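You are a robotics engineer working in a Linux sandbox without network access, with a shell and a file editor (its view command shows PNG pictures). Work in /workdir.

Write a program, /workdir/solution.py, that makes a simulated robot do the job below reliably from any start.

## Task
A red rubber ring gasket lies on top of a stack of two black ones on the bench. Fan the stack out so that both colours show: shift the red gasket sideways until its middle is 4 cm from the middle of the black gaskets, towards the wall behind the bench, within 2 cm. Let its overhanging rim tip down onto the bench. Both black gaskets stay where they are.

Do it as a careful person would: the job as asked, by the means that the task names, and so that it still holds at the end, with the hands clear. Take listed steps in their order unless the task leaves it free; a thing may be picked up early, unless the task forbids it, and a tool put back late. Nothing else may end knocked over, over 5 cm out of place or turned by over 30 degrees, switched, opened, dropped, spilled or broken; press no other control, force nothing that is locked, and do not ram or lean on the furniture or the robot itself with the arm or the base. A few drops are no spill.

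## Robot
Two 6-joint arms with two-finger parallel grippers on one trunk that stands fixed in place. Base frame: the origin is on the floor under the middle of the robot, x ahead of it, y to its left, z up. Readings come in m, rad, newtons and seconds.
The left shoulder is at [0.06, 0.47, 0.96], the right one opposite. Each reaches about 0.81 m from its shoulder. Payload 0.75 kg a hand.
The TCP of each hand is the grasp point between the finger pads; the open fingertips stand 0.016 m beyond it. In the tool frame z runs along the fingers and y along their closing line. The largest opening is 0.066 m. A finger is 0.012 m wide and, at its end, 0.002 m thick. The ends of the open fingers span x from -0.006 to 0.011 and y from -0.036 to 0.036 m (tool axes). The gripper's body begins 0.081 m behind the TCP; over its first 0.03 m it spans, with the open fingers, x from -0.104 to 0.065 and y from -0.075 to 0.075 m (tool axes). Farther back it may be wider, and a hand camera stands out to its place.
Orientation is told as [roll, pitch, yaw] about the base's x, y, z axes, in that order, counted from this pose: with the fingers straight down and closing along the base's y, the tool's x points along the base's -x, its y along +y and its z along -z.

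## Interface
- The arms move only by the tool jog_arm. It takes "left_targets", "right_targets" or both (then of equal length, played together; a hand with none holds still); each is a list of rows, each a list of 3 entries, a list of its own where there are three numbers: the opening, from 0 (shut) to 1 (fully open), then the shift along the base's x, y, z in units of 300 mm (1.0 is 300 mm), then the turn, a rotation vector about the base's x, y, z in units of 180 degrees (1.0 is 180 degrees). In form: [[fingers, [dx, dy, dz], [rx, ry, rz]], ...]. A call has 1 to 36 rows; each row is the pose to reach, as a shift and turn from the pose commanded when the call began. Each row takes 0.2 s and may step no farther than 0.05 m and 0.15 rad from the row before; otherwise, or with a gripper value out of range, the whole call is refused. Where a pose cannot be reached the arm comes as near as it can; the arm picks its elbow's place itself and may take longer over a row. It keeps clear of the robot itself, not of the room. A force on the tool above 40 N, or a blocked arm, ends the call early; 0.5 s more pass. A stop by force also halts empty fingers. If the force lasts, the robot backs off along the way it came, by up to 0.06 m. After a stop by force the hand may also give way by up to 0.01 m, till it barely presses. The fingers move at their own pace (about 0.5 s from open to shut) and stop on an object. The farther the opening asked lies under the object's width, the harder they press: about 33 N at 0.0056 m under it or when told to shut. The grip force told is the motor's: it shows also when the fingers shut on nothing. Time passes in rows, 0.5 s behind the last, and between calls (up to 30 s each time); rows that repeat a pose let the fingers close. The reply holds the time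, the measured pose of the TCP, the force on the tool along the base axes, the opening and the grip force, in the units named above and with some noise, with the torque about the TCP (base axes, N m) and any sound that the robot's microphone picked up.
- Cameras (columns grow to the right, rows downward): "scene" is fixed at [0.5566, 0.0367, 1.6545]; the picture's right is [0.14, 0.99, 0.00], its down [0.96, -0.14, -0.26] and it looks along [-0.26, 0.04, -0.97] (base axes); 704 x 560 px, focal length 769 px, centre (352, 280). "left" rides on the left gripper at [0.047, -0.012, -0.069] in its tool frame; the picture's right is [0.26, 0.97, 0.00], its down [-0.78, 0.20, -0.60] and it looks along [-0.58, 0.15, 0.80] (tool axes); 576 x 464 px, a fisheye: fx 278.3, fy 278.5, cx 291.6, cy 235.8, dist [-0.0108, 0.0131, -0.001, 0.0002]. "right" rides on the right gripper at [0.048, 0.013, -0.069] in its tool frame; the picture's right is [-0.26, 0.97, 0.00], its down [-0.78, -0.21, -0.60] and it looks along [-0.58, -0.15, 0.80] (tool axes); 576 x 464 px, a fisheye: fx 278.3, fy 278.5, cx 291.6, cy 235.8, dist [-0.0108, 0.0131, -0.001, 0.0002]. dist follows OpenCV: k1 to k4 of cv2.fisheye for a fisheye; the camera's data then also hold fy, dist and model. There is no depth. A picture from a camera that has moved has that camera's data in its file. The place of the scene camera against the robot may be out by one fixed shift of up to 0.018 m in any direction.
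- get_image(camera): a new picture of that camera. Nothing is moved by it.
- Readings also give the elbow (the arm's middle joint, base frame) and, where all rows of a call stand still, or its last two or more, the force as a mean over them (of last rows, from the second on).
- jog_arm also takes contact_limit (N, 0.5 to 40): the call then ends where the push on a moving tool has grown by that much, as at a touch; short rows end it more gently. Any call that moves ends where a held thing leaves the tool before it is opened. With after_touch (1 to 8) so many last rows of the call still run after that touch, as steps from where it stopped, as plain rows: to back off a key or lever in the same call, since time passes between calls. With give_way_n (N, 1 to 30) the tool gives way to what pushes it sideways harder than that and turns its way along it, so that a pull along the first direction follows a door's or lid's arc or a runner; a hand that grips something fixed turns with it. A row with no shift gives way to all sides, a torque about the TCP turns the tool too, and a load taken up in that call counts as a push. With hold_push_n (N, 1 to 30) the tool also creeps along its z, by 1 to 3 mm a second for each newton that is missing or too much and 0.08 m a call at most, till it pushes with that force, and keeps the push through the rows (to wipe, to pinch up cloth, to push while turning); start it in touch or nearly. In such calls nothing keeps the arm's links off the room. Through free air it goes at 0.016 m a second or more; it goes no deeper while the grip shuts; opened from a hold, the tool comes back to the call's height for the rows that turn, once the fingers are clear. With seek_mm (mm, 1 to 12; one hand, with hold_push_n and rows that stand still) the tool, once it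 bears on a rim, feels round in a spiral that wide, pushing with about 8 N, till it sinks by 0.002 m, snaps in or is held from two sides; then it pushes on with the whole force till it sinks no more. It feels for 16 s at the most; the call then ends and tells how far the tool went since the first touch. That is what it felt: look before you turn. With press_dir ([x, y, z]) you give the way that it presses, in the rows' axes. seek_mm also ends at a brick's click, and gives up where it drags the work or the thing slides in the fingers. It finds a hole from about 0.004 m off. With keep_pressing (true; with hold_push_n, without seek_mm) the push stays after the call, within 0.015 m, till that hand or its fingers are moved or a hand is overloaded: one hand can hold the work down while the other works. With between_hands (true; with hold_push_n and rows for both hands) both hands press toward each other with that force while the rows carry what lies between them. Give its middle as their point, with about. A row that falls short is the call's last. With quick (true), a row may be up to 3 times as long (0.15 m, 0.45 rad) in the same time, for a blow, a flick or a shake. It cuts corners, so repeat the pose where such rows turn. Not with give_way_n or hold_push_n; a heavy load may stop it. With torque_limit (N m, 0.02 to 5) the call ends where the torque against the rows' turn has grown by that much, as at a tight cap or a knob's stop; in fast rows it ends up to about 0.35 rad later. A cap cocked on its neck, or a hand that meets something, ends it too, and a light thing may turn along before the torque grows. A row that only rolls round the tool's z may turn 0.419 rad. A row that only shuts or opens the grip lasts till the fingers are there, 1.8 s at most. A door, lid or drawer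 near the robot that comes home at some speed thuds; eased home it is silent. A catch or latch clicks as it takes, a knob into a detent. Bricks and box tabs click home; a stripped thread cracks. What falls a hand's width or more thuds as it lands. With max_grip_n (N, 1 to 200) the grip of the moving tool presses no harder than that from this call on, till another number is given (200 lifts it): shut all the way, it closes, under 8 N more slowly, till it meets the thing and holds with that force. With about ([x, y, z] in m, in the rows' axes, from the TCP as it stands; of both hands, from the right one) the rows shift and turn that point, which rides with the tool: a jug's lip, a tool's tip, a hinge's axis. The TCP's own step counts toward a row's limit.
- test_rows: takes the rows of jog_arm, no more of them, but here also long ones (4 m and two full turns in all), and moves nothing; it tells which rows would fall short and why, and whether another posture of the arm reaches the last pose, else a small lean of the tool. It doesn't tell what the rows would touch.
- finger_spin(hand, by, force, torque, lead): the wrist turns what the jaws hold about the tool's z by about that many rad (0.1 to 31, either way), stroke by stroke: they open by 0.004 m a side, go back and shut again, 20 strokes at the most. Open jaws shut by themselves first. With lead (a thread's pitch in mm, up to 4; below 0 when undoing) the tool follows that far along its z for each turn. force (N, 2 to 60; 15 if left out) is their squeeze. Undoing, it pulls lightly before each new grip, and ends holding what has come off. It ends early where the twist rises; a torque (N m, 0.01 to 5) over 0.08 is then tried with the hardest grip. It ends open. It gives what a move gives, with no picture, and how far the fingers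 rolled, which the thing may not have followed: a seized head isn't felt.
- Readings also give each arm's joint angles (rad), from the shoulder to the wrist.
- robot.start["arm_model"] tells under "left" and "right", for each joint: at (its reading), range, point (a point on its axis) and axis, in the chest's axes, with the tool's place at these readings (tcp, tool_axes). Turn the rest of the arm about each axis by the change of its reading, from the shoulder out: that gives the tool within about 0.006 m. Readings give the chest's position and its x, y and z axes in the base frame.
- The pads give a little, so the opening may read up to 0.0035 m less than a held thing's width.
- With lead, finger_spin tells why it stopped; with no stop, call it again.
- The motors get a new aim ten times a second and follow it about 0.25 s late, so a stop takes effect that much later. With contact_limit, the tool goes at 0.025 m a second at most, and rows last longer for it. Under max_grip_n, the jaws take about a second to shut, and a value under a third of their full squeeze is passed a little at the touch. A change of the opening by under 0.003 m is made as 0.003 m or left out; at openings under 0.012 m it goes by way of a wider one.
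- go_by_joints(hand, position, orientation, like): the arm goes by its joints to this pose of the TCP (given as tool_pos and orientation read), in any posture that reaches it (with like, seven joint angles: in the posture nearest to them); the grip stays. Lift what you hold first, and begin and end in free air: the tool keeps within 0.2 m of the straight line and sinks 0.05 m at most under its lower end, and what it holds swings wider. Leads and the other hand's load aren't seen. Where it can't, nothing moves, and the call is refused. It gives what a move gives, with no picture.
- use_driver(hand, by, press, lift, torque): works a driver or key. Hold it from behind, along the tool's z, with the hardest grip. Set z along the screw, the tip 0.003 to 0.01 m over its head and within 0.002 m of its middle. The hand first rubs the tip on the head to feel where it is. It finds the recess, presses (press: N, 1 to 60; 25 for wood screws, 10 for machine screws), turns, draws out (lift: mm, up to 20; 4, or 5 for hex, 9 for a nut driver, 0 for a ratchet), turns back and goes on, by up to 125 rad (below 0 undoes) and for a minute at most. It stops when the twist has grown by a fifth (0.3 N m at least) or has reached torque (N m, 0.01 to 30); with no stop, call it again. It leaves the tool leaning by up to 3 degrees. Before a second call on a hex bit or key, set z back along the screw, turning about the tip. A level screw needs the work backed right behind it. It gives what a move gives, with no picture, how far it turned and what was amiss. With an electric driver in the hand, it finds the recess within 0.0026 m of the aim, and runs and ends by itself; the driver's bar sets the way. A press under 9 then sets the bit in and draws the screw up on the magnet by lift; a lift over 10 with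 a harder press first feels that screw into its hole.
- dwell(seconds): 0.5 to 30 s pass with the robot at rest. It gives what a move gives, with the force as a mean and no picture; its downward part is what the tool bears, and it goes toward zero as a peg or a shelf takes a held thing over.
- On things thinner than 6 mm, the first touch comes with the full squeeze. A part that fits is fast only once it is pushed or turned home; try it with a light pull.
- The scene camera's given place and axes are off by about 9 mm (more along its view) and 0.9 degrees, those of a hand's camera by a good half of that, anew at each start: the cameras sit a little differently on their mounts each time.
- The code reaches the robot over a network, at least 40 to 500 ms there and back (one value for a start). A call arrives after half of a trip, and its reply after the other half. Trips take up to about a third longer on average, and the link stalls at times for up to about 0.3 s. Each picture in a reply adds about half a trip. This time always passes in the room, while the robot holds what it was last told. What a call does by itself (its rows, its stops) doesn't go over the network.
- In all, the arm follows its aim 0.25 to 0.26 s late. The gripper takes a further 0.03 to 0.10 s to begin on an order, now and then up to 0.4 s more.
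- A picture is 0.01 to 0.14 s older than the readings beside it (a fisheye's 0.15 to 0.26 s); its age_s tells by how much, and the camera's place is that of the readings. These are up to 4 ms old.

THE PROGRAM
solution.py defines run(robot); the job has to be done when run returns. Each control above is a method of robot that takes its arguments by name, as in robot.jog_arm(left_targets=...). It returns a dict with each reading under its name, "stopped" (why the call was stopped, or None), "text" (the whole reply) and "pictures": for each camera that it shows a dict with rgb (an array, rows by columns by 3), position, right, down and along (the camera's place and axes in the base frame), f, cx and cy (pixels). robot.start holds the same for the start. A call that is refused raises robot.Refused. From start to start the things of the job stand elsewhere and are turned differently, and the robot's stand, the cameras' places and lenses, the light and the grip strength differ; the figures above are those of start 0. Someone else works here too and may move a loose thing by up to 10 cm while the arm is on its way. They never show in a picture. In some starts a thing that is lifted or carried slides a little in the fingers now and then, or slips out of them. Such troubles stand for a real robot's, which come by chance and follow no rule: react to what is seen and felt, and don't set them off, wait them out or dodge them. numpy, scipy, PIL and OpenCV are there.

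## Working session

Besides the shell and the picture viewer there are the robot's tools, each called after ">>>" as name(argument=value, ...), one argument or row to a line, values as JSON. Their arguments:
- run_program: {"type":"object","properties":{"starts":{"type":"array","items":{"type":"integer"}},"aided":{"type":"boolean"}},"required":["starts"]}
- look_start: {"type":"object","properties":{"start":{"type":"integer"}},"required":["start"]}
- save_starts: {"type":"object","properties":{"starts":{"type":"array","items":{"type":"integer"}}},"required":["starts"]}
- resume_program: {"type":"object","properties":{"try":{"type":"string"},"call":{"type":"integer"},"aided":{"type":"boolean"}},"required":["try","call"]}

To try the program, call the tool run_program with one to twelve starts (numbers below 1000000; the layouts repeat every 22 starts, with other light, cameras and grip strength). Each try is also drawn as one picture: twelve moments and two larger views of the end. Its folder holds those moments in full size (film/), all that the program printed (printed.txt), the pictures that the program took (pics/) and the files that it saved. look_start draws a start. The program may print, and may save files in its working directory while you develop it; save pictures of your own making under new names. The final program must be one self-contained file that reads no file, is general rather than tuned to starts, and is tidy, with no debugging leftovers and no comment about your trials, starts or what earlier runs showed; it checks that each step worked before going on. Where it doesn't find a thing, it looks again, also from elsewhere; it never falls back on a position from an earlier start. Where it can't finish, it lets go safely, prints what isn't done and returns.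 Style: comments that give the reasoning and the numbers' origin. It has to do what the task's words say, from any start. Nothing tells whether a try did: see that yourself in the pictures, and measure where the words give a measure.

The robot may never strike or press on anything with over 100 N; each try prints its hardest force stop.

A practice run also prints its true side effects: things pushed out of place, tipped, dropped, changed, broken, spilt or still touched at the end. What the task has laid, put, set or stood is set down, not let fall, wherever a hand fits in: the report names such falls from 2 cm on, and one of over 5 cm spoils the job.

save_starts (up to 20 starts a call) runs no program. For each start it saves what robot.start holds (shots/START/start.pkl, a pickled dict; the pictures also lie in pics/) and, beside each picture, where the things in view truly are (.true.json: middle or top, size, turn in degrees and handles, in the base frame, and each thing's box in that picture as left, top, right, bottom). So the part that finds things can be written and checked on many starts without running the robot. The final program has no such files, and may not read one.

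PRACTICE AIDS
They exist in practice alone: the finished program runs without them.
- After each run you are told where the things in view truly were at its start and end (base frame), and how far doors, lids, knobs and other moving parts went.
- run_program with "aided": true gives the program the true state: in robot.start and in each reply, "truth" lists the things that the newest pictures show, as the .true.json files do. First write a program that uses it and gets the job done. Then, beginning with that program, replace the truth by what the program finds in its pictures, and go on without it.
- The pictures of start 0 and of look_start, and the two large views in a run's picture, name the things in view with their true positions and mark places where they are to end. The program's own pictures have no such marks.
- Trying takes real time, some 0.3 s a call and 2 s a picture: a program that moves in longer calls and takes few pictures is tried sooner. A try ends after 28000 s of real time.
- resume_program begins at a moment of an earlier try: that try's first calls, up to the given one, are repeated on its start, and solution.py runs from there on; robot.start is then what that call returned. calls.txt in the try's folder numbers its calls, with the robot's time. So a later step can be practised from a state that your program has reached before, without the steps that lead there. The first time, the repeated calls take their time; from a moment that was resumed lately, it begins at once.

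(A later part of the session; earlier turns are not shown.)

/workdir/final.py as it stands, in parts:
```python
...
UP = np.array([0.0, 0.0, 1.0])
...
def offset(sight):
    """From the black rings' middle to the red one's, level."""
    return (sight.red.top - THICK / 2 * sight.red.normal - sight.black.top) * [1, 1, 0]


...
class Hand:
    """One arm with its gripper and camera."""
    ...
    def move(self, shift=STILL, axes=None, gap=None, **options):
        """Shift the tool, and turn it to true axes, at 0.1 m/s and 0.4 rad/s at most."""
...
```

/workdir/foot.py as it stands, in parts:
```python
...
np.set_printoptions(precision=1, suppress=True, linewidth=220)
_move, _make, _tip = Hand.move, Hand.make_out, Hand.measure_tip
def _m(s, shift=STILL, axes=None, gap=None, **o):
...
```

>>> run_program(
  starts=[6,7,8,9,10,11,12],
)

```text
start 6: the program ran to its end; ended at 61 s after 47 calls; force stops 0; side effects: none; picture: runs/009_start6/film.png
truly, at the start (base frame, m): flange gasket middle [0.46, 0.05, 0.913], turned 90.0 degrees; refrigeration bench top [0.398, -0.01, 0.9], turned -90.0 degrees; used pump impeller middle [0.473, -0.21, 0.907], turned 165.0 degrees; filter drier middle [0.402, 0.289, 0.911], turned -100.0 degrees; flange gasket middle [0.46, 0.05, 0.908], turned 90.0 degrees; flange gasket middle [0.46, 0.05, 0.902], turned 90.0 degrees; ultrasonic bath timer dial middle [0.593, -0.315, 0.948], turned to -0.0 degrees (shut 0.0, open 120.0); refrigerant valve middle [0.66, 0.219, 1.1], turned to -0.0 degrees (shut 0.0, open 90.0); vacuum valve middle [0.66, 0.4, 1.122], turned to -0.0 degrees (shut 0.0, open 90.0); ultrasonic bath lid middle [0.728, -0.3, 1.073], turned -90.0 degrees; copper drawer middle [0.442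, 0.37, 0.723], slid to 0.0 (shut 0.0, open 0.368); bearings drawer middle [0.442, -0.39, 0.723], slid to 0.0 (shut 0.0, open 0.368)
truly, at the end (base frame, m): flange gasket middle [0.501, 0.048, 0.91], turned 87.0 degrees; refrigeration bench top [0.398, -0.01, 0.9], turned -90.0 degrees; filter drier middle [0.402, 0.289, 0.911], turned -100.0 degrees; used pump impeller middle [0.473, -0.21, 0.907], turned 165.0 degrees; ultrasonic bath timer dial middle [0.593, -0.315, 0.948], turned to -0.0 degrees (shut 0.0, open 120.0); flange gasket middle [0.46, 0.05, 0.908], turned 90.0 degrees; flange gasket middle [0.46, 0.05, 0.902], turned 90.0 degrees; ultrasonic bath start button middle [0.604, -0.38, 0.95], slid to -0.0 (shut 0.0, open 0.003); refrigerant valve middle [0.66, 0.219, 1.1], turned to -0.0 degrees (shut 0.0, open 90.0); bearings drawer middle [0.442, -0.39, 0.723], slid to 0.0 (shut 0.0, open 0.368); copper drawer middle [0.442, 0.37, 0.723], slid to 0.0 (shut 0.0, open 0.368); ultrasonic bath lid middle [0.728, -0.3, 1.073], turned -90.0 degrees; balance pan middle [0.569, -0.61, 0.993], turned -90.0 degrees
truly, parts that move: ultrasonic bath timer dial turns from 0 (shut) to 120 (open) degrees: -0 at the start, -0 to -0 on the way, -0 at the end; refrigerant valve turns from 0 (shut) to 90 (open) degrees: -0 at the start, -0 to -0 on the way, -0 at the end; vacuum valve turns from 0 (shut) to 90 (open) degrees: -0 at the start, -0 to -0 on the way, -0 at the end; copper drawer slides from 0 (shut) to 368 (open) mm: 0 at the start, 0 to 0 on the way, 0 at the end; bearings drawer slides from 0 (shut) to 368 (open) mm: 0 at the start, 0 to 0 on the way, 0 at the end; lab balance tare button slides from 0 (shut) to 2 (open) mm: -0 at the start, -0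 to -0 on the way, -0 at the end; ultrasonic bath start button slides from 0 (shut) to 3 (open) mm: -0 at the start, -0 to -0 on the way, -0 at the end
cmd [ 8.   0.1 -2.7] got [ 7.5 -0.7 -2.7] F [-18.0, 16.1, -3.8] w 0.0141 15.8  
        depth 3.03 out -1.8 across -0.7 off [15.1 -0.8] head 4.9 below 4.9 n [-0.2 -0. ] black [457.3  53.2 913.5] cover 0.79 0.51 
 37.2 l shift    cmd [8.  0.3 0.1] got [8.1 0.  0.2] F [-19.6, 17.3, -4.7] w 0.014 15.3  
        depth 3.02 out -1.9 across -0.8 off [23.4 -0.7] head 5.1 below 5.1 n [-0.1 -0. ] black [457.1  53.2 913.8] cover 0.79 0.49 
 39.3 l shift    cmd [ 8.   0.3 -0.1] got [ 7.8  1.  -0.3] F [-20.1, 17.2, -3.7] w 0.014 15.6  
        depth 2.95 out -1.9 across -0.8 off [31.2  0.4] head 4.7 below 4.7 n [-0. -0.] black [457.3  52.8 913.8] cover 0.81 0.54 
 41.3 l shift    cmd [ 8.  -0.4  0.3] got [ 7.9 -1.1 -0.2] F [-21.9, 16.8, -3.6] w 0.014 15.8  
        depth 2.99 out -1.8 across -0.7 off [39.  -0.4] head 4.7 below 4.7 n [-0.  -0.1] black [457.1  52.6 913.6] cover 0.79 0.61 
 43.4 l set_down cmd [-0.  -0.  -2.8] got [ 0.5  0.  -0.5] F [-9.3, 7.3, 1.1] w 0.014 15.6  
        depth 2.99 out -1.8 across -0.7 off [39.5 -0.4] head 4.2 below 4.2 n [-0.1 -0.1] black [457.4  52.5 913.7] cover 0.81 0.61 
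 45.5 l set_down cmd [-0.  -0.  -2.5] got [ 1.3 -0.9 -0.6] F [-2.0, 0.5, 3.1] w 0.014 15.3  
        depth 2.96 out -1.8 across -0.7 off [40.7 -1.1] head 3.3 below 3.3 n [-0.3  0.1] black [457.3  52.5 913.4] cover 0.79 0.58 
 47.7 l set_down cmd [-0. -0. -2.] got [ 0.9 -0.3 -1. ] F [3.5, -3.5, 6.9] w 0.014 15.8  
        depth 2.97 out -1.8 across -0.8 off [41.6 -1.6] head 2.2 below 2.2 n [-0.4  0.2] black [457.2  52.4 913.5] cover 0.79 0.58 
 49.8 l set_down cmd [-0.  -0.  -1.5] got [-0.5  0.5 -2.3] F [-1.2, 0.0, 5.5] w 0.014 15.8  
        depth 2.97 out -1.8 across -0.8 off [41.4 -1.2] head 0.2 below 0.2 n [-0.1 -0. ] black [457.1  52.5 913.5] cover 0.81 0.57 
 52.1 l let_go   cmd [0. 0. 0.] got [ 0.2 -0.1 -0.9] F [-0.7, -0.5, 4.2] w 0.03 0.1  
 53.9 l let_go   cmd [ 0.  0. 60.] got [-0.5  0.1 44.2] F [-11.7, 10.1, -7.5] w 0.03 0.0  
 56.4 l survey   cmd [-142.2   52.3   32.1] got [-137.4   52.4   35.3] F [13.2, -13.6, 3.8] w 0.066 0.1  
        tip left [4.95, -15.34, 83.84] lean 23 level [-2.4  0.1  0. ]
        depth -50.67 out -136.2 across -68.1 off [42.  -2.5] head -10.5 below -1.0 n [11.9 -0.7] black [459.8  56.5 914.1] cover 0.93 0.71 
Done: the red gasket lies 42 mm towards the wall and -3 mm to the left of the black ones, with its rim on the bench.
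 60.8 l park     cmd [-103.1  164.1   94.2] got [-104.4  161.5  101.6] F [-0.8, 0.1, -9.3] w 0.066 0.1

start 7: the program ran to its end; ended at 69 s after 57 calls; force stops 0; side effects: none; picture: runs/009_start7/film.png
truly, at the start (base frame, m): flange gasket middle [0.46, 0.05, 0.913], turned 90.0 degrees; refrigeration bench top [0.398, -0.01, 0.9], turned -90.0 degrees; filter drier middle [0.402, 0.289, 0.911], turned -100.0 degrees; used pump impeller middle [0.398, -0.074, 0.907], turned 165.0 degrees; flange gasket middle [0.46, 0.05, 0.908], turned 90.0 degrees; flange gasket middle [0.46, 0.05, 0.902], turned 90.0 degrees; refrigerant valve middle [0.66, 0.219, 1.1], turned to -0.0 degrees (shut 0.0, open 90.0); copper drawer middle [0.442, 0.37, 0.723], slid to 0.0 (shut 0.0, open 0.368); vacuum valve middle [0.66, 0.4, 1.122], turned to -0.0 degrees (shut 0.0, open 90.0); ultrasonic bath timer dial middle [0.593, -0.315, 0.948], turned to -0.0 degrees (shut 0.0, open 120.0)
truly, at the end (base frame, m): flange gasket middle [0.501, 0.047, 0.91], turned 90.0 degrees; refrigeration bench top [0.398, -0.01, 0.9], turned -90.0 degrees; filter drier middle [0.402, 0.289, 0.911], turned -100.0 degrees; used pump impeller middle [0.398, -0.074, 0.907], turned 165.0 degrees; ultrasonic bath timer dial middle [0.593, -0.315, 0.948], turned to -0.0 degrees (shut 0.0, open 120.0); flange gasket middle [0.46, 0.05, 0.908], turned 91.0 degrees; flange gasket middle [0.46, 0.05, 0.902], turned 91.0 degrees; ultrasonic bath start button middle [0.604, -0.38, 0.95], slid to -0.0 (shut 0.0, open 0.003); copper drawer middle [0.442, 0.37, 0.723], slid to 0.0 (shut 0.0, open 0.368); bearings drawer middle [0.442, -0.39, 0.723], slid to 0.0 (shut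 0.0, open 0.368); ultrasonic bath lid middle [0.728, -0.3, 1.073], turned -90.0 degrees
truly, parts that move: refrigerant valve turns from 0 (shut) to 90 (open) degrees: -0 at the start, -0 to -0 on the way, -0 at the end; copper drawer slides from 0 (shut) to 368 (open) mm: 0 at the start, 0 to 0 on the way, 0 at the end; vacuum valve turns from 0 (shut) to 90 (open) degrees: -0 at the start, -0 to -0 on the way, -0 at the end; ultrasonic bath timer dial turns from 0 (shut) to 120 (open) degrees: -0 at the start, -0 to -0 on the way, -0 at the end; bearings drawer slides from 0 (shut) to 368 (open) mm: 0 at the start, 0 to 0 on the way, 0 at the end; ultrasonic bath start button slides from 0 (shut) to 3 (open) mm: -0 at the start, -0 to -0 on the way, -0 at the end
.3 l shift    cmd [ 8.   0.1 -0.4] got [ 8.1  0.2 -0.6] F [-19.5, 15.3, -3.6] w 0.014 12.6  
        depth 2.92 out -1.8 across -0.7 off [22.1  0.4] head 4.6 below 4.8 n [0.3 0.9] black [465.3  52.7 912.4] cover 0.79 0.53 
 46.4 l shift    cmd [ 8.  -0.2  0.4] got [ 8.7 -0.7  0.1] F [-20.1, 15.6, -4.3] w 0.014 12.5  
        depth 2.90 out -1.9 across -0.6 off [30.9 -0.2] head 4.6 below 4.7 n [0.3 0.9] black [465.3  52.2 912.4] cover 0.79 0.60 
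 48.3 l shift    cmd [8.  0.2 0.4] got [7.4 0.7 0. ] F [-21.1, 15.6, -3.8] w 0.014 12.6  
        depth 2.91 out -1.9 across -0.6 off [38.2  1. ] head 4.4 below 4.6 n [0.3 0.9] black [465.6  52.1 912.5] cover 0.79 0.62 
 50.4 l shift    cmd [ 1.8 -1.   0.6] got [ 2.  -1.6  0.9] F [-21.8, 15.6, -5.1] w 0.014 12.5  
        depth 2.84 out -1.9 across -0.6 off [40.4 -0.5] head 5.3 below 5.5 n [0.3 0.9] black [465.2  51.9 912.6] cover 0.79 0.62 
 52.3 l set_down cmd [-0.  -0.  -3.3] got [ 0.4 -0.1 -0.5] F [-8.2, 5.2, 1.5] w 0.014 12.0  
        depth 2.82 out -1.9 across -0.6 off [40.7 -0.6] head 4.6 below 4.9 n [0.4 0.8] black [465.1  51.8 912.6] cover 0.79 0.62 
 54.4 l set_down cmd [-0. -0. -3.] got [ 1.4 -0.8 -1.1] F [4.8, -4.6, 6.5] w 0.014 12.7  
        depth 2.86 out -1.8 across -0.6 off [42.2 -1.5] head 3.5 below 3.6 n [0. 1.] black [465.   51.9 912.4] cover 0.79 0.64 
 56.5 l set_down cmd [-0.  -0.  -2.2] got [ 0.1  0.1 -1.9] F [5.8, -5.3, 7.4] w 0.014 12.5  
        depth 2.96 out -1.8 across -0.6 off [42.1 -1.4] head 1.5 below 1.5 n [-0.2  1.1] black [465.2  52.1 912.5] cover 0.79 0.61 
 58.4 l set_down cmd [-0.  -0.  -1.5] got [ 0.   0.2 -1.7] F [5.4, -4.4, 5.9] w 0.014 12.2  
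        depth 2.94 out -1.8 across -0.6 off [42.1 -1.3] head -0.1 below 0.0 n [-0.1  1. ] black [465.1  52.1 912.3] cover 0.79 0.62 
 60.6 l let_go   cmd [0. 0. 0.] got [ 0.  0. -1.] F [-8.0, 4.5, 1.8] w 0.03 0.0  
 62.4 l let_go   cmd [ 0.  0. 60.] got [-0.8  0.4 42.4] F [-13.0, 9.2, -8.7] w 0.03 0.0  
 64.9 l survey   cmd [-137.    49.    27.2] got [-133.2   47.5   32.7] F [14.1, -14.0, 2.5] w 0.0659 0.1  
        tip left [-0.39, -18.43, 93.79] lean 25 level [ 2.2 -4.   0. ]
        depth -48.71 out -127.8 across -67.5 off [42.6 -1.8] head -11.0 below -1.2 n [12.3 -0.3] black [466.2  58.3 911.8] cover 0.97 0.74 
Done: the red gasket lies 43 mm towards the wall and -2 mm to the left of the black ones, with its rim on the bench.
 69.2 l park     cmd [-109.1  163.3   93.9] got [-109.6  161.8  100.5] F [0.8, -1.5, -9.3] w 0.0659 0.1

start 8: the program ran to its end; ended at 51 s after 49 calls; force stops 0; side effects: none; picture: runs/009_start8/film.png
truly, at the start (base frame, m): flange gasket middle [0.46, 0.05, 0.913], turned 90.0 degrees; refrigeration bench top [0.398, -0.01, 0.9], turned -90.0 degrees; flange gasket middle [0.46, 0.05, 0.908], turned 90.0 degrees; flange gasket middle [0.46, 0.05, 0.902], turned 90.0 degrees; used pump impeller middle [0.539, -0.21, 0.907], turned 165.0 degrees; filter drier middle [0.402, 0.289, 0.911], turned -100.0 degrees; ultrasonic bath timer dial middle [0.593, -0.315, 0.948], turned to -0.0 degrees (shut 0.0, open 120.0); refrigerant valve middle [0.66, 0.219, 1.1], turned to -0.0 degrees (shut 0.0, open 90.0); ultrasonic bath lid middle [0.728, -0.3, 1.073], turned -90.0 degrees; bearings drawer middle [0.442, -0.39, 0.723], slid to 0.0 (shut 0.0, open 0.368)
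truly, at the end (base frame, m): flange gasket middle [0.502, 0.051, 0.91], turned 83.0 degrees; refrigeration bench top [0.398, -0.01, 0.9], turned -90.0 degrees; filter drier middle [0.402, 0.289, 0.911], turned -100.0 degrees; used pump impeller middle [0.539, -0.21, 0.907], turned 165.0 degrees; ultrasonic bath timer dial middle [0.593, -0.315, 0.948], turned to -0.0 degrees (shut 0.0, open 120.0); flange gasket middle [0.46, 0.05, 0.907], turned 90.0 degrees; flange gasket middle [0.46, 0.05, 0.902], turned 90.0 degrees; ultrasonic bath start button middle [0.604, -0.38, 0.95], slid to -0.0 (shut 0.0, open 0.003); copper drawer middle [0.442, 0.37, 0.723], slid to 0.0 (shut 0.0, open 0.368); bearings drawer middle [0.442, -0.39, 0.723], slid to 0.0 (shut 0.0, open 0.368)
truly, parts that move: ultrasonic bath timer dial turns from 0 (shut) to 120 (open) degrees: -0 at the start, -0 to -0 on the way, -0 at the end; refrigerant valve turns from 0 (shut) to 90 (open) degrees: -0 at the start, -0 to -0 on the way, -0 at the end; bearings drawer slides from 0 (shut) to 368 (open) mm: 0 at the start, 0 to 0 on the way, 0 at the end; copper drawer slides from 0 (shut) to 368 (open) mm: 0 at the start, 0 to 0 on the way, 0 at the end; vacuum valve turns from 0 (shut) to 90 (open) degrees: -0 at the start, -0 to -0 on the way, -0 at the end; ultrasonic bath start button slides from 0 (shut) to 3 (open) mm: -0 at the start, -0 to -0 on the way, -0 at the end
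 cmd [ 8.   0.2 -4.7] got [ 8.  -0.2 -5.2] F [-15.8, 13.7, -2.5] w 0.014 16.5  
        depth 3.71 out -2.4 across -0.6 off [12.8 -1. ] head 4.0 below 4.0 n [-0.1 -0.1] black [467.4  39.4 904.2] cover 0.83 0.32 
 31.4 l shift    cmd [8.  0.3 1. ] got [ 8.4 -0.6  0.1] F [-15.3, 13.4, -2.3] w 0.014 16.4  
        depth 3.90 out -2.3 across -0.7 off [21.3 -2. ] head 4.5 below 4.6 n [ 0.1 -0.2] black [467.3  40.1 903.9] cover 0.83 0.50 
 33.1 l shift    cmd [8.  0.9 0.5] got [8.4 1.4 1.5] F [-16.6, 14.4, -3.2] w 0.014 16.4  
        depth 3.70 out -2.4 across -0.7 off [30.  -1.3] head 6.0 below 6.1 n [ 0.2 -0.1] black [467.   40.2 903.6] cover 0.83 0.65 
 34.6 l shift    cmd [ 7.9  1.1 -1. ] got [ 6.3  0.6 -2. ] F [-17.7, 14.3, -2.7] w 0.014 15.7  
        depth 3.71 out -2.4 across -0.6 off [36.8 -0.8] head 4.0 below 4.1 n [ 0.2 -0.2] black [466.9  40.9 903.7] cover 0.83 0.72 
 36.3 l shift    cmd [3.2 0.8 1. ] got [4.4 0.4 1.3] F [-18.1, 15.1, -2.6] w 0.014 15.9  
        depth 3.73 out -2.4 across -0.6 off [40.6 -0.9] head 5.1 below 5.2 n [ 0.1 -0.2] black [467.2  41.1 903.8] cover 0.83 0.75 
 37.9 l set_down cmd [-0.  -0.  -3.1] got [ 1.1 -0.4  0.3] F [-2.6, 0.6, 4.0] w 0.014 16.0  
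        depth 3.70 out -2.4 across -0.6 off [42.1 -1.4] head 5.8 below 5.8 n [-0.2  0. ] black [466.9  41.3 903.6] cover 0.83 0.69 
 39.5 l set_down cmd [-0.  -0.  -3.5] got [ 0.3 -0.5 -2.5] F [0.9, -1.9, 5.8] w 0.014 16.0  
        depth 3.72 out -2.4 across -0.6 off [42.8 -1.8] head 3.4 below 3.4 n [-0.3  0.1] black [466.8  40.8 903.5] cover 0.83 0.69 
 41.1 l set_down cmd [-0.  -0.  -2.1] got [ 0.1  0.5 -2.8] F [3.9, -4.0, 6.6] w 0.014 16.0  
        depth 3.73 out -2.3 across -0.7 off [42.6 -1.4] head 0.7 below 0.7 n [-0.  0.] black [466.7  41.2 903.7] cover 0.82 0.75 
 43.0 l let_go   cmd [0. 0. 0.] got [-0.2  0.  -0.4] F [-3.7, 0.3, 4.9] w 0.0302 0.2  
 44.5 l let_go   cmd [ 0.  0. 60.] got [ 0.   0.4 34.7] F [-4.7, 3.3, -9.1] w 0.0302 0.0  
 46.7 l survey   cmd [-129.3   29.7   29.8] got [-126.5   29.    41.3] F [12.9, -14.4, 3.0] w 0.0661 0.1  
        tip left [3.8, -16.33, 105.31] lean 30 level [-1.8  1.7  0. ]
        depth -50.28 out -115.7 across -69.8 off [42.9 -2.5] head -10.7 below -1.4 n [11.7 -1.2] black [467.6  36.5 904.3] cover 0.88 0.75 
Done: the red gasket lies 43 mm towards the wall and -3 mm to the left of the black ones, with its rim on the bench.
 50.8 l park     cmd [-109.7  184.8   95.2] got [-108.1  182.5  103. ] F [1.3, -1.4, -7.1] w 0.0661 0.2

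start 9: the program ran to its end; ended at 56 s after 51 calls; force stops 0; side effects: none; picture: runs/009_start9/film.png
truly, at the start (base frame, m): flange gasket middle [0.51, 0.1, 0.913], turned 90.0 degrees; refrigeration bench top [0.448, 0.04, 0.9], turned -90.0 degrees; filter drier middle [0.452, 0.339, 0.911], turned -100.0 degrees; used pump impeller middle [0.448, -0.019, 0.907], turned 165.0 degrees; flange gasket middle [0.51, 0.1, 0.908], turned 90.0 degrees; flange gasket middle [0.51, 0.1, 0.902], turned 90.0 degrees; refrigerant valve middle [0.71, 0.269, 1.1], turned to -0.0 degrees (shut 0.0, open 90.0); copper drawer middle [0.492, 0.42, 0.723], slid to 0.0 (shut 0.0, open 0.368); vacuum valve middle [0.71, 0.45, 1.122], turned to -0.0 degrees (shut 0.0, open 90.0); ultrasonic bath timer dial middle [0.643, -0.265, 0.948], turned to -0.0 degrees (shut 0.0, open 120.0)
truly, at the end (base frame, m): flange gasket middle [0.55, 0.103, 0.91], turned 90.0 degrees; refrigeration bench top [0.448, 0.04, 0.9], turned -90.0 degrees; filter drier middle [0.452, 0.339, 0.911], turned -100.0 degrees; flange gasket middle [0.51, 0.1, 0.908], turned 90.0 degrees; flange gasket middle [0.51, 0.1, 0.902], turned 90.0 degrees; used pump impeller middle [0.448, -0.019, 0.907], turned 165.0 degrees; ultrasonic bath timer dial middle [0.643, -0.265, 0.948], turned to -0.0 degrees (shut 0.0, open 120.0); ultrasonic bath start button middle [0.654, -0.33, 0.95], slid to -0.0 (shut 0.0, open 0.003); bearings drawer middle [0.492, -0.34, 0.723], slid to 0.0 (shut 0.0, open 0.368)
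truly, parts that move: refrigerant valve turns from 0 (shut) to 90 (open) degrees: -0 at the start, -0 to -0 on the way, -0 at the end; copper drawer slides from 0 (shut) to 368 (open) mm: 0 at the start, 0 to 0 on the way, 0 at the end; vacuum valve turns from 0 (shut) to 90 (open) degrees: -0 at the start, -0 to -0 on the way, -0 at the end; ultrasonic bath timer dial turns from 0 (shut) to 120 (open) degrees: -0 at the start, -0 to -0 on the way, -0 at the end; bearings drawer slides from 0 (shut) to 368 (open) mm: 0 at the start, 0 to 0 on the way, 0 at the end; lab balance tare button slides from 0 (shut) to 2 (open) mm: -0 at the start, -0 to -0 on the way, -0 at the end; ultrasonic bath start button slides from 0 (shut) to 3 (open) mm: -0 at the start, -0 to -0 on the way, -0 at the end
33.5 l shift    cmd [ 8.   0.3 -5. ] got [ 8.8 -0.2 -5.3] F [-16.5, 11.9, -1.9] w 0.0139 15.5  
        depth 2.84 out 1.5 across -0.5 off [16. -2.] head 5.7 below 5.7 n [-0.4  0.3] black [507.8  94.2 906.3] cover 0.83 0.44 
 35.3 l shift    cmd [ 8.   0.7 -0.7] got [ 7.3  0.  -1.3] F [-16.8, 11.0, -2.7] w 0.0139 15.2  
        depth 2.93 out 1.5 across -0.6 off [23.2 -2.4] head 4.6 below 4.6 n [-0.4  0.3] black [507.7  95.1 906.1] cover 0.83 0.54 
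 37.0 l shift    cmd [7.9 1.1 0.4] got [8.5 0.7 0.7] F [-17.2, 11.0, -2.0] w 0.0139 15.4  
        depth 2.84 out 1.5 across -0.6 off [31.7 -2.1] head 5.5 below 5.5 n [-0.3  0.3] black [507.9  95.4 906. ] cover 0.83 0.57 
 38.6 l shift    cmd [ 7.8  2.  -0.5] got [ 7.6  2.4 -0.1] F [-16.2, 11.0, -1.3] w 0.0139 14.8  
        depth 2.78 out 1.5 across -0.6 off [39.4 -0.4] head 5.0 below 5.0 n [-0.4  0.3] black [507.7  95.8 906.3] cover 0.82 0.62 
 40.3 l set_down cmd [-0. -0. -3.] got [ 0.7  0.4 -0.8] F [-11.0, 6.1, 1.0] w 0.0139 14.9  
        depth 2.81 out 1.6 across -0.6 off [40.   0.2] head 4.3 below 4.3 n [-0.4  0.2] black [507.7  96.1 906.2] cover 0.83 0.61 
 42.0 l set_down cmd [-0.  -0.  -2.6] got [ 1.   0.3 -1.7] F [3.0, -2.2, 6.7] w 0.0139 15.6  
        depth 2.77 out 1.5 across -0.6 off [41.1  0.1] head 2.7 below 2.7 n [-0.4  0.3] black [507.7  95.9 905.8] cover 0.82 0.60 
 43.9 l set_down cmd [-0.  -0.  -1.6] got [ 0.4 -0.2 -0.7] F [0.1, -1.3, 4.9] w 0.0139 15.7  
        depth 2.77 out 1.5 across -0.6 off [41.2  0. ] head 2.0 below 2.0 n [-0.5  0.3] black [507.8  95.9 906.2] cover 0.82 0.64 
 45.6 l set_down cmd [-0.  -0.  -1.5] got [ 0.  -0.2 -2. ] F [-0.3, 0.7, 6.0] w 0.0139 15.2  
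        depth 2.87 out 1.5 across -0.6 off [41.6 -0.1] head 0.0 below 0.0 n [-0.6  0.3] black [508.   96.  906.1] cover 0.83 0.64 
 47.5 l let_go   cmd [0. 0. 0.] got [ 0.  -0.2 -2.5] F [1.5, -0.3, 5.0] w 0.0299 0.1  
 49.1 l let_go   cmd [ 0.  0. 60.] got [-0.4 -0.4 34.9] F [-1.9, 1.8, -7.8] w 0.0299 0.1  
 51.5 l survey   cmd [-141.7   26.2   32.1] got [-138.8   25.9   45.9] F [12.7, -10.6, 2.2] w 0.066 0.0  
        tip left None lean 30 level [-2.1  2.8  0. ]
        depth -52.21 out -127.2 across -64.6 off [42.4 -1.5] head -10.9 below -1.5 n [11.9 -0.2] black [505.8  87.6 907. ] cover 0.94 0.71 
Done: the red gasket lies 42 mm towards the wall and -1 mm to the left of the black ones, with its rim on the bench.
 55.5 l park     cmd [-146.5  138.5   89.9] got [-145.7  135.    98.8] F [2.4, -3.4, -5.1] w 0.066 0.0

start 10: the program ran to its end; ended at 55 s after 41 calls; force stops 0; side effects: none; picture: runs/009_start10/film.png
truly, at the start (base frame, m): flange gasket middle [0.46, 0.05, 0.913], turned 90.0 degrees; refrigeration bench top [0.398, -0.01, 0.9], turned -90.0 degrees; filter drier middle [0.402, 0.289, 0.911], turned -100.0 degrees; used pump impeller middle [0.398, -0.168, 0.907], turned 165.0 degrees; flange gasket middle [0.46, 0.05, 0.908], turned 90.0 degrees; flange gasket middle [0.46, 0.05, 0.902], turned 90.0 degrees; refrigerant valve middle [0.66, 0.219, 1.1], turned to -0.0 degrees (shut 0.0, open 90.0); vacuum valve middle [0.66, 0.4, 1.122], turned to -0.0 degrees (shut 0.0, open 90.0); copper drawer middle [0.442, 0.37, 0.723], slid to 0.0 (shut 0.0, open 0.368); ultrasonic bath timer dial middle [0.593, -0.315, 0.948], turned to -0.0 degrees (shut 0.0, open 120.0)
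truly, at the end (base frame, m): flange gasket middle [0.5, 0.049, 0.91], turned 90.0 degrees; refrigeration bench top [0.398, -0.01, 0.9], turned -90.0 degrees; filter drier middle [0.402, 0.289, 0.911], turned -100.0 degrees; used pump impeller middle [0.398, -0.168, 0.907], turned 165.0 degrees; flange gasket middle [0.46, 0.05, 0.908], turned 90.0 degrees; ultrasonic bath timer dial middle [0.593, -0.315, 0.948], turned to -0.0 degrees (shut 0.0, open 120.0); flange gasket middle [0.46, 0.05, 0.902], turned 90.0 degrees; ultrasonic bath start button middle [0.604, -0.38, 0.95], slid to -0.0 (shut 0.0, open 0.003); bearings drawer middle [0.442, -0.39, 0.723], slid to 0.0 (shut 0.0, open 0.368); copper drawer middle [0.442, 0.37, 0.723], slid to 0.0 (shut 0.0, open 0.368)
truly, parts that move: refrigerant valve turns from 0 (shut) to 90 (open) degrees: -0 at the start, -0 to -0 on the way, -0 at the end; vacuum valve turns from 0 (shut) to 90 (open) degrees: -0 at the start, -0 to -0 on the way, -0 at the end; copper drawer slides from 0 (shut) to 368 (open) mm: 0 at the start, 0 to 0 on the way, 0 at the end; ultrasonic bath timer dial turns from 0 (shut) to 120 (open) degrees: -0 at the start, -0 to -0 on the way, -0 at the end; bearings drawer slides from 0 (shut) to 368 (open) mm: 0 at the start, 0 to 0 on the way, 0 at the end; ultrasonic bath start button slides from 0 (shut) to 3 (open) mm: -0 at the start, -0 to -0 on the way, -0 at the end
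hift    cmd [8.  0.1 1.9] got [ 6.4 -1.5  3.5] F [-15.6, 13.2, -2.2] w 0.014 15.1  
        depth 3.16 out -1.1 across -0.5 off [ 7.9 -2. ] head 6.6 below 6.6 n [0.2 0.8] black [464.4  49.3 907.1] cover 0.76 0.46 
 30.7 l shift    cmd [ 8.   0.5 -1.6] got [ 7.8  0.3 -1.4] F [-16.3, 13.5, -1.9] w 0.014 15.3  
        depth 3.25 out -1.1 across -0.5 off [15.4 -1.5] head 5.2 below 5.2 n [0.3 0.6] black [464.5  48.9 907.3] cover 0.78 0.49 
 32.6 l shift    cmd [ 8.   0.5 -0.2] got [7.6 1.3 0.5] F [-16.6, 13.2, -2.3] w 0.014 15.3  
        depth 3.27 out -1.1 across -0.6 off [23.4  0.2] head 5.3 below 5.4 n [0.4 0.6] black [464.3  48.9 907.2] cover 0.78 0.54 
 34.8 l shift    cmd [ 8.  -0.1 -0.3] got [ 7.9 -0.4 -0.1] F [-18.0, 13.7, -1.8] w 0.014 15.1  
        depth 3.22 out -1.1 across -0.6 off [31.3 -0.3] head 5.1 below 5.3 n [0.5 0.6] black [464.3  48.9 907.9] cover 0.76 0.61 
 37.0 l shift    cmd [ 8.   0.3 -0.1] got [ 8.8  0.  -1.1] F [-19.1, 14.1, -3.1] w 0.014 15.4  
        depth 3.22 out -1.1 across -0.5 off [40.2 -0.1] head 3.9 below 4.2 n [0.3 0.6] black [464.4  48.6 907.9] cover 0.76 0.62 
 39.1 l set_down cmd [-0.  -0.  -2.5] got [ 0.5 -0.5 -0.1] F [-1.0, 0.5, 4.8] w 0.014 14.6  
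        depth 3.18 out -1.1 across -0.5 off [40.7 -0.4] head 3.6 below 3.8 n [0.3 0.7] black [464.2  48.8 907.6] cover 0.76 0.64 
 41.2 l set_down cmd [-0.  -0.  -2.3] got [ 0.6  0.2 -2.1] F [-3.1, 1.6, 4.1] w 0.014 14.8  
        depth 3.30 out -1.1 across -0.5 off [41.2 -0.5] head 1.4 below 1.5 n [0.1 0.6] black [464.   48.7 907.9] cover 0.76 0.64 
 43.4 l set_down cmd [-0.  -0.  -1.5] got [ 0.3 -0.4 -1. ] F [1.3, -0.3, 5.6] w 0.014 15.0  
        depth 3.29 out -1.1 across -0.5 off [41.5 -0.6] head 0.7 below 0.8 n [0.1 0.7] black [464.2  48.7 907.8] cover 0.76 0.62 
 46.5 l let_go   cmd [0. 0. 0.] got [-0.5  0.  -0.8] F [2.3, -1.8, 1.4] w 0.03 0.0  
 48.3 l let_go   cmd [ 0.  0. 60.] got [ 2.1 -0.4 45.6] F [-10.4, 8.6, -6.1] w 0.03 0.1  
 50.9 l survey   cmd [-139.3   41.    22.4] got [-136.6   42.5   23. ] F [13.5, -13.1, 2.8] w 0.0659 0.1  
        tip left [-2.06, -19.83, 96.73] lean 24 level [-1.1 -2.1  0. ]
        depth -42.61 out -125.2 across -71.6 off [41.6 -1.6] head -10.9 below -1.4 n [12.2 -0.5] black [466.1  52.5 906.6] cover 0.94 0.69 
Done: the red gasket lies 42 mm towards the wall and -2 mm to the left of the black ones, with its rim on the bench.
 55.1 l park     cmd [-108.2  167.   103.1] got [-110.8  162.4  110.6] F [1.7, -3.0, -8.1] w 0.0659 0.1

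start 11: the program ran to its end; ended at 59 s after 49 calls; force stops 0; side effects: none; picture: runs/009_start11/film.png
truly, at the start (base frame, m): flange gasket middle [0.51, 0.1, 0.913], turned 90.0 degrees; refrigeration bench top [0.448, 0.04, 0.9], turned -90.0 degrees; used pump impeller middle [0.513, -0.16, 0.907], turned 165.0 degrees; filter drier middle [0.452, 0.339, 0.911], turned -100.0 degrees; flange gasket middle [0.51, 0.1, 0.908], turned 90.0 degrees; flange gasket middle [0.51, 0.1, 0.902], turned 90.0 degrees; ultrasonic bath timer dial middle [0.643, -0.265, 0.948], turned to -0.0 degrees (shut 0.0, open 120.0); refrigerant valve middle [0.71, 0.269, 1.1], turned to -0.0 degrees (shut 0.0, open 90.0)
truly, at the end (base frame, m): flange gasket middle [0.55, 0.1, 0.91], turned 89.0 degrees; refrigeration bench top [0.448, 0.04, 0.9], turned -90.0 degrees; filter drier middle [0.452, 0.339, 0.911], turned -100.0 degrees; used pump impeller middle [0.513, -0.16, 0.907], turned 165.0 degrees; flange gasket middle [0.51, 0.1, 0.908], turned 90.0 degrees; flange gasket middle [0.51, 0.1, 0.902], turned 90.0 degrees; ultrasonic bath timer dial middle [0.643, -0.265, 0.948], turned to -0.0 degrees (shut 0.0, open 120.0); ultrasonic bath start button middle [0.654, -0.33, 0.95], slid to -0.0 (shut 0.0, open 0.003); refrigerant valve middle [0.71, 0.269, 1.1], turned to -0.0 degrees (shut 0.0, open 90.0); bearings drawer middle [0.493, -0.34, 0.723], slid to 0.0 (shut 0.0, open 0.368); balance pan middle [0.62, -0.56, 0.993], turned -90.0 degrees
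truly, parts that move: ultrasonic bath timer dial turns from 0 (shut) to 120 (open) degrees: -0 at the start, -0 to -0 on the way, -0 at the end; refrigerant valve turns from 0 (shut) to 90 (open) degrees: -0 at the start, -0 to -0 on the way, -0 at the end; ultrasonic bath start button slides from 0 (shut) to 3 (open) mm: -0 at the start, -0 to -0 on the way, -0 at the end; lab balance tare button slides from 0 (shut) to 2 (open) mm: -0 at the start, -0 to -0 on the way, -0 at the end; bearings drawer slides from 0 (shut) to 368 (open) mm: 0 at the start, 0 to 0 on the way, 0 at the end; copper drawer slides from 0 (shut) to 368 (open) mm: 0 at the start, 0 to 0 on the way, 0 at the end; vacuum valve turns from 0 (shut) to 90 (open) degrees: -0 at the start, -0 to -0 on the way, -0 at the end
md [ 8.   0.4 -4.3] got [ 8.6  0.1 -4.1] F [-21.8, 14.3, -4.2] w 0.0139 16.1  
        depth 2.87 out 1.6 across -0.4 off [13.8 -1.6] head 5.3 below 5.3 n [-0.  -0.1] black [501.1 102.1 914.8] cover 0.79 0.49 
 36.3 l shift    cmd [ 8.   0.5 -0.3] got [ 7.3  0.1 -1. ] F [-22.7, 14.3, -4.3] w 0.0139 15.9  
        depth 2.87 out 1.5 across -0.5 off [21.2 -1.5] head 4.2 below 4.4 n [ 0.5 -0.2] black [501.4 102.2 914.9] cover 0.79 0.47 
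 38.1 l shift    cmd [8.  0.6 0.8] got [9.2 0.  0.3] F [-23.7, 14.3, -4.2] w 0.0139 16.2  
        depth 2.85 out 1.5 across -0.5 off [30.2 -1.5] head 4.8 below 5.1 n [ 0.4 -0.1] black [501.4 102.2 914.8] cover 0.79 0.49 
 40.1 l shift    cmd [7.9 1.2 0.2] got [7.9 1.6 0.3] F [-23.8, 15.2, -4.2] w 0.0139 15.8  
        depth 2.89 out 1.5 across -0.5 off [38.1  0.3] head 5.1 below 5.2 n [ 0.2 -0.1] black [501.3 102.1 914.6] cover 0.81 0.46 
 42.0 l set_down cmd [-0.  -0.  -3.1] got [ 0.7 -0.3  0.1] F [-8.4, 3.9, 2.1] w 0.0139 16.1  
        depth 2.88 out 1.6 across -0.5 off [38.9  0.1] head 5.2 below 5.2 n [ 0.1 -0. ] black [501.5 102.  914.6] cover 0.81 0.46 
 44.0 l set_down cmd [-0.  -0.  -3.1] got [ 1.2 -0.2 -0.1] F [4.2, -3.9, 7.6] w 0.0139 16.1  
        depth 2.79 out 1.6 across -0.5 off [40.3 -0.3] head 4.8 below 4.8 n [-0.1  0.2] black [501.3 102.  914.6] cover 0.81 0.47 
 45.9 l set_down cmd [-0.  -0.  -2.9] got [ 0.6 -0.2 -2.7] F [4.3, -4.0, 6.0] w 0.0139 15.9  
        depth 2.90 out 1.6 across -0.5 off [40.8 -0.3] head 2.4 below 2.4 n [-0.4  0.3] black [501.2 102.1 914.5] cover 0.81 0.47 
 47.8 l set_down cmd [-0.  -0.  -1.5] got [ 0.2  0.2 -1.3] F [3.6, -3.2, 5.9] w 0.0139 15.5  
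        depth 2.90 out 1.6 across -0.5 off [41.  -0.3] head 0.8 below 0.8 n [-0.4  0.2] black [501.2 102.  914.3] cover 0.81 0.46 
 50.4 l let_go   cmd [0. 0. 0.] got [ 0.2  0.3 -0.5] F [-3.8, 3.3, -1.6] w 0.0298 0.0  
 52.0 l let_go   cmd [ 0.  0. 60.] got [-1.5  0.4 45.6] F [-17.9, 12.7, -7.8] w 0.0298 0.0  
 54.7 l survey   cmd [-153.6   37.8   25.9] got [-149.    37.3   24.9] F [16.1, -12.6, 2.7] w 0.0658 0.0  
        tip left [1.31, -17.45, 83.22] lean 26 level [0.2 0.6 0. ]
        depth -42.11 out -140.9 across -68.4 off [42.5 -2. ] head -11.1 below -1.7 n [11.8 -0.7] black [502.1 103.3 915.1] cover 0.79 0.75 
Done: the red gasket lies 42 mm towards the wall and -2 mm to the left of the black ones, with its rim on the bench.
 58.6 l park     cmd [-138.9  127.1   97.5] got [-140.7  124.8  103.5] F [1.0, -1.5, -9.5] w 0.0658 0.0

start 12: the program ran to its end; ended at 57 s after 51 calls; force stops 0; side effects: none; picture: runs/009_start12/film.png
truly, at the start (base frame, m): flange gasket middle [0.46, 0.05, 0.913], turned 90.0 degrees; refrigeration bench top [0.398, -0.01, 0.9], turned -90.0 degrees; used pump impeller middle [0.398, -0.072, 0.907], turned 165.0 degrees; filter drier middle [0.402, 0.289, 0.911], turned -100.0 degrees; flange gasket middle [0.46, 0.05, 0.908], turned 90.0 degrees; flange gasket middle [0.46, 0.05, 0.902], turned 90.0 degrees; refrigerant valve middle [0.66, 0.219, 1.1], turned to -0.0 degrees (shut 0.0, open 90.0); copper drawer middle [0.442, 0.37, 0.723], slid to 0.0 (shut 0.0, open 0.368); vacuum valve middle [0.66, 0.4, 1.122], turned to -0.0 degrees (shut 0.0, open 90.0)
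truly, at the end (base frame, m): flange gasket middle [0.502, 0.052, 0.91], turned 85.0 degrees; refrigeration bench top [0.398, -0.01, 0.9], turned -90.0 degrees; filter drier middle [0.402, 0.289, 0.911], turned -100.0 degrees; used pump impeller middle [0.398, -0.072, 0.907], turned 165.0 degrees; ultrasonic bath timer dial middle [0.593, -0.315, 0.948], turned to -0.0 degrees (shut 0.0, open 120.0); flange gasket middle [0.459, 0.05, 0.908], turned 90.0 degrees; flange gasket middle [0.459, 0.05, 0.902], turned 90.0 degrees; ultrasonic bath start button middle [0.604, -0.38, 0.95], slid to -0.0 (shut 0.0, open 0.003); refrigerant valve middle [0.66, 0.219, 1.1], turned to -0.0 degrees (shut 0.0, open 90.0); bearings drawer middle [0.442, -0.39, 0.723], slid to 0.0 (shut 0.0, open 0.368); copper drawer middle [0.442, 0.37, 0.723], slid to 0.0 (shut 0.0, open 0.368); lab balance tare button middle [0.449, -0.67, 0.961], slid to -0.0 (shut 0.0, open 0.002); ultrasonic bath lid middle [0.728, -0.3, 1.073], turned -90.0 degrees; balance pan middle [0.569, -0.61, 0.993], turned -90.0 degrees
truly, parts that move: refrigerant valve turns from 0 (shut) to 90 (open) degrees: -0 at the start, -0 to -0 on the way, -0 at the end; copper drawer slides from 0 (shut) to 368 (open) mm: 0 at the start, 0 to 0 on the way, 0 at the end; vacuum valve turns from 0 (shut) to 90 (open) degrees: -0 at the start, -0 to -0 on the way, -0 at the end; ultrasonic bath start button slides from 0 (shut) to 3 (open) mm: -0 at the start, -0 to -0 on the way, -0 at the end; bearings drawer slides from 0 (shut) to 368 (open) mm: 0 at the start, 0 to 0 on the way, 0 at the end; lab balance tare button slides from 0 (shut) to 2 (open) mm: -0 at the start, -0 to -0 on the way, -0 at the end; ultrasonic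 bath timer dial turns from 0 (shut) to 120 (open) degrees: -0 at the start, -0 to -0 on the way, -0 at the end
6 
 34.4 l shift    cmd [ 8.   0.8 -5. ] got [ 7.   2.1 -5.5] F [-15.3, 13.7, -1.9] w 0.014 12.4  
        depth 3.09 out -0.3 across -0.7 off [12.  -1.4] head 6.2 below 6.2 n [-0.2 -0.4] black [445.7  43.8 912.2] cover 0.82 0.43 
 36.2 l shift    cmd [ 8.   0.4 -1.2] got [ 8.5 -0.5 -0.8] F [-17.3, 15.3, -3.5] w 0.014 13.0  
        depth 3.20 out -0.3 across -0.8 off [20.9 -2.7] head 5.2 below 5.2 n [-0.2 -0.4] black [445.7  44.3 912.2] cover 0.83 0.44 
 37.9 l shift    cmd [ 7.9  1.1 -0.2] got [ 8.8  2.8 -0.2] F [-18.1, 16.5, -2.9] w 0.014 11.8  
        depth 3.17 out -0.2 across -0.8 off [29.4 -0.4] head 4.9 below 4.9 n [-0.2 -0.4] black [445.7  45.1 912. ] cover 0.83 0.51 
 39.6 l shift    cmd [8.  0.3 0.1] got [ 7.8 -0.8  0. ] F [-19.0, 16.3, -2.9] w 0.014 12.7  
        depth 3.15 out -0.2 across -0.7 off [37.  -1.7] head 5.1 below 5.1 n [-0.3 -0.3] black [446.1  45.3 911.9] cover 0.82 0.58 
 41.4 l shift    cmd [ 3.   1.7 -0.1] got [4.1 1.3 0.3] F [-12.9, 9.3, -1.3] w 0.014 12.7  
        depth 3.11 out -0.2 across -0.7 off [41.2 -0.4] head 5.5 below 5.5 n [-0.2 -0.3] black [445.8  45.5 911.6] cover 0.83 0.53 
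 43.1 l set_down cmd [-0.  -0.  -3.3] got [ 0.7 -0.4  0. ] F [-2.5, 1.5, 4.5] w 0.014 12.4  
        depth 3.11 out -0.2 across -0.7 off [41.8 -0.8] head 5.6 below 5.6 n [-0.4 -0.2] black [445.8  45.3 911.8] cover 0.83 0.53 
 44.9 l set_down cmd [-0.  -0.  -3.4] got [ 0.8 -0.4 -1.7] F [1.9, -2.6, 6.4] w 0.014 12.7  
        depth 3.13 out -0.2 across -0.7 off [42.7 -1.4] head 3.9 below 4.0 n [-0.6 -0.1] black [445.8  45.5 911.7] cover 0.82 0.54 
 46.6 l set_down cmd [-0.  -0.  -2.4] got [ 0.2 -0.3 -2.7] F [1.6, -1.9, 6.2] w 0.014 12.3  
        depth 3.18 out -0.2 across -0.7 off [43.  -1.4] head 1.0 below 1.0 n [-0.7 -0.1] black [445.9  45.4 911.5] cover 0.83 0.57 
 48.5 l let_go   cmd [0. 0. 0.] got [ 0.1  0.  -2.3] F [-4.2, 4.0, 3.3] w 0.03 0.0  
 50.1 l let_go   cmd [ 0.  0. 60.] got [-1.3  0.7 35.9] F [-5.8, 4.9, -8.7] w 0.03 0.1  
 52.5 l survey   cmd [-150.4   36.2   37.3] got [-144.6   32.7   47.5] F [13.3, -15.9, 3.3] w 0.066 0.1  
        tip left None lean 28 level [-1.6  3.3  0. ]
        depth -53.88 out -129.9 across -80.5 off [43.5 -2.7] head -10.6 below -1.0 n [11.7 -1.2] black [444.3  36.4 912.3] cover 0.96 0.76 
Done: the red gasket lies 43 mm towards the wall and -3 mm to the left of the black ones, with its rim on the bench.
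 56.5 l park     cmd [-92.3 183.9  87.3] got [-94.7 183.9  97.2] F [0.3, -1.2, -9.8] w 0.066 0.1
```

```bash
cd /workdir && cat > brief.py <<'EOF'
import sys,glob,re,os
for d in sorted(glob.glob(f'runs/{sys.argv[1]}_start*'),key=lambda d:int(d.split('start')[1])):
    f=d+'/log.txt' if os.path.exists(d+'/log.txt') else d+'/printed.txt'
    L=open(f).read().splitlines(); out=[]
    tips=''.join('-' if 'None' in l else '+' for l in L if 'tip left' in l)
    for i,l in enumerate(L):
        if 'pinch    cmd [0. 0. 0.]' in l and i+1<len(L):
            out.append('grip '+' '.join(re.findall(r'depth (\S+)',' '.join(L[i-3:i+2])))+' out '+re.search(r'out (\S+)|$',L[i+1])[1].__str__()+' w '+re.search(r' w (\S+)',l)[1])
        if 'Setback' in l or 'one:' in l or 'STAGE' in l or 'no sight' in l: out.append(l.strip()[:90])
    heads=[float(x) for x in re.findall(r'head (\S+)',' '.join(L))]
    F=[sum(float(v)**2 for v in x.split(','))**.5 for x in re.findall(r'F \[(.*?)\]',' '.join(L))]
    cov=[(float(a),float(b)) for a,b in re.findall(r'cover (\S+) (\S+)',' '.join(L))]
    print(d[5:],tips,'maxhead',max(heads),'maxF %.0f'%max(F),'cover',min(c[0] for c in cov),min(c[1] for c in cov),'stale',sum('STALE' in l for l in L),'|',' | '.join(out))
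EOF
python brief.py 009
python - <<'EOF'
s=open('/workdir/foot.py').read()
s=s.replace("_move, _make, _tip =","""import builtins
def print(*a):
    with open('log.txt', 'a') as f: builtins.print(*a, file=f)
    if str(a[0]).startswith(('Setback', 'Done', 'Not', 'The hand', 'STAGE')): builtins.print(*a)
_move, _make, _tip =""")
open('/workdir/foot.py','w').write(s)
EOF
cat > stage.py <<'EOF'


# ---- practice staging: put the program into awkward states, then let it run
_run = run
def _place_red(robot, where, side='left'):
    """first carry the red ring somewhere else with the program's own steps"""
    global SHIFT, whats_left
    keep, w = SHIFT, whats_left
    SHIFT = np.array(where); calls = []
    def once(s):
        calls.append(1); return 'staging' if len(calls) == 1 else None
    whats_left = once
    _run(robot); SHIFT, whats_left = keep, w
    r = robot.dwell(seconds=0.5)
    r['pictures'] = {c: robot.get_image(camera=c)['pictures'][c] for c in ('left', 'right')}
    robot.start = r
    print('STAGE done', where)
def _drop_at(dist, times=1):
    mh = Hand.move_holding; left = [times]
    def f(s, shift):
        g = mh(s, shift)
        if left[0] and np.linalg.norm(offset(g)) > dist + 0.012*(times-left[0]):
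            left[0] -= 1; print('STAGE drop at', offset(g)*1000)
            s.move(gap=0.022); s.move(0.012*UP); s.gap = 0
            return mh(s, shift)
        return g
    Hand.move_holding = f
def _wrong_place(d):
    global locate
    l = locate; first = [1]
    def f(robot, hands):
        p = l(robot, hands)
        if first: first.pop(); print('STAGE wrong place', d); return p + d
        return p
    locate = f
def _blind_scene(robot):
    g = robot.get_image
    class R:
        def __getattr__(s, k): return getattr(robot, k)
        def get_image(s, camera):
            r = g(camera=camera)
            if camera == 'scene': r['pictures']['scene']['rgb'] = 0*r['pictures']['scene']['rgb']
            return r
    return R()
def run(robot):
    key = int(round(sum(np.asarray(robot.start['pictures']['scene']['position']))*1e4))
    case = CASES[key]
    print('STAGE', case)
    if case[0] == 'red': _place_red(robot, case[1])
    if case[0] == 'drop': _drop_at(*case[1:])
    if case[0] == 'place': _wrong_place(np.array(case[1]))
    if case[0] == 'blind': robot = _blind_scene(robot)
    if case[0] == 'set': globals().update(case[1])
    _run(robot)
EOF
cat > mk.py <<'EOF'
import pickle,numpy as np
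def mk(cases):
    C={int(round(sum(np.asarray(pickle.load(open(f'shots/{s}/start.pkl','rb'))['pictures']['scene']['position']))*1e4)):c for s,c in cases.items()}
    assert len(C)==len(cases)
    open('solution.py','w').write(open('final.py').read()+open('foot.py').read()+open('stage.py').read()+f'CASES = {C!r}\n')
EOF
python -c "
from mk import mk
mk({13:('drop',0.006,2),14:('red',(-0.01,0.04,0)),15:('red',(-0.03,-0.085,0)),16:('place',(-0.07,0.07,0)),17:('blind',),18:('place',(0.0,-0.1,0))})"; tail -1 solution.py
```

```text
009_start6 +++ maxhead 7.7 maxF 28 cover 0.78 0.39 stale 0 | grip 1.53 2.88 2.95 out -2.6 w 0.0144 | Done: the red gasket lies 42 mm towards the wall and -3 mm to the left of the black ones, 
009_start7 --+++ maxhead 9.7 maxF 27 cover 0.79 0.36 stale 0 | grip 1.58 2.57 2.92 out -1.9 w 0.0143 | Done: the red gasket lies 43 mm towards the wall and -2 mm to the left of the black ones, 
009_start8 +++ maxhead 9.7 maxF 24 cover 0.82 0.32 stale 0 | grip 1.59 2.43 3.57 out -2.5 w 0.014 | Done: the red gasket lies 43 mm towards the wall and -3 mm to the left of the black ones, 
009_start9 +-+- maxhead 10.8 maxF 21 cover 0.82 0.22 stale 0 | grip 1.83 2.32 2.72 out 1.4 w 0.0139 | Done: the red gasket lies 42 mm towards the wall and -1 mm to the left of the black ones, 
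009_start10 +++ maxhead 6.6 maxF 24 cover 0.76 0.4 stale 0 | grip 2.22 3.12 3.21 out -1.1 w 0.014 | Done: the red gasket lies 42 mm towards the wall and -2 mm to the left of the black ones, 
009_start11 +++ maxhead 9.3 maxF 29 cover 0.75 0.4 stale 0 | grip 1.33 2.50 2.73 out 1.4 w 0.0139 | Done: the red gasket lies 42 mm towards the wall and -2 mm to the left of the black ones, 
009_start12 ++- maxhead 11.5 maxF 25 cover 0.81 0.4 stale 0 | grip 1.65 2.72 3.02 out -1.5 w 0.0143 | Done: the red gasket lies 43 mm towards the wall and -3 mm to the left of the black ones, 
CASES = {22414: ('drop', 0.006, 2), 22312: ('red', (-0.01, 0.04, 0)), 21254: ('red', (-0.03, -0.085, 0)), 20857: ('place', (-0.07, 0.07, 0)), 21560: ('blind',), 18694: ('place', (0.0, -0.1, 0))}
```

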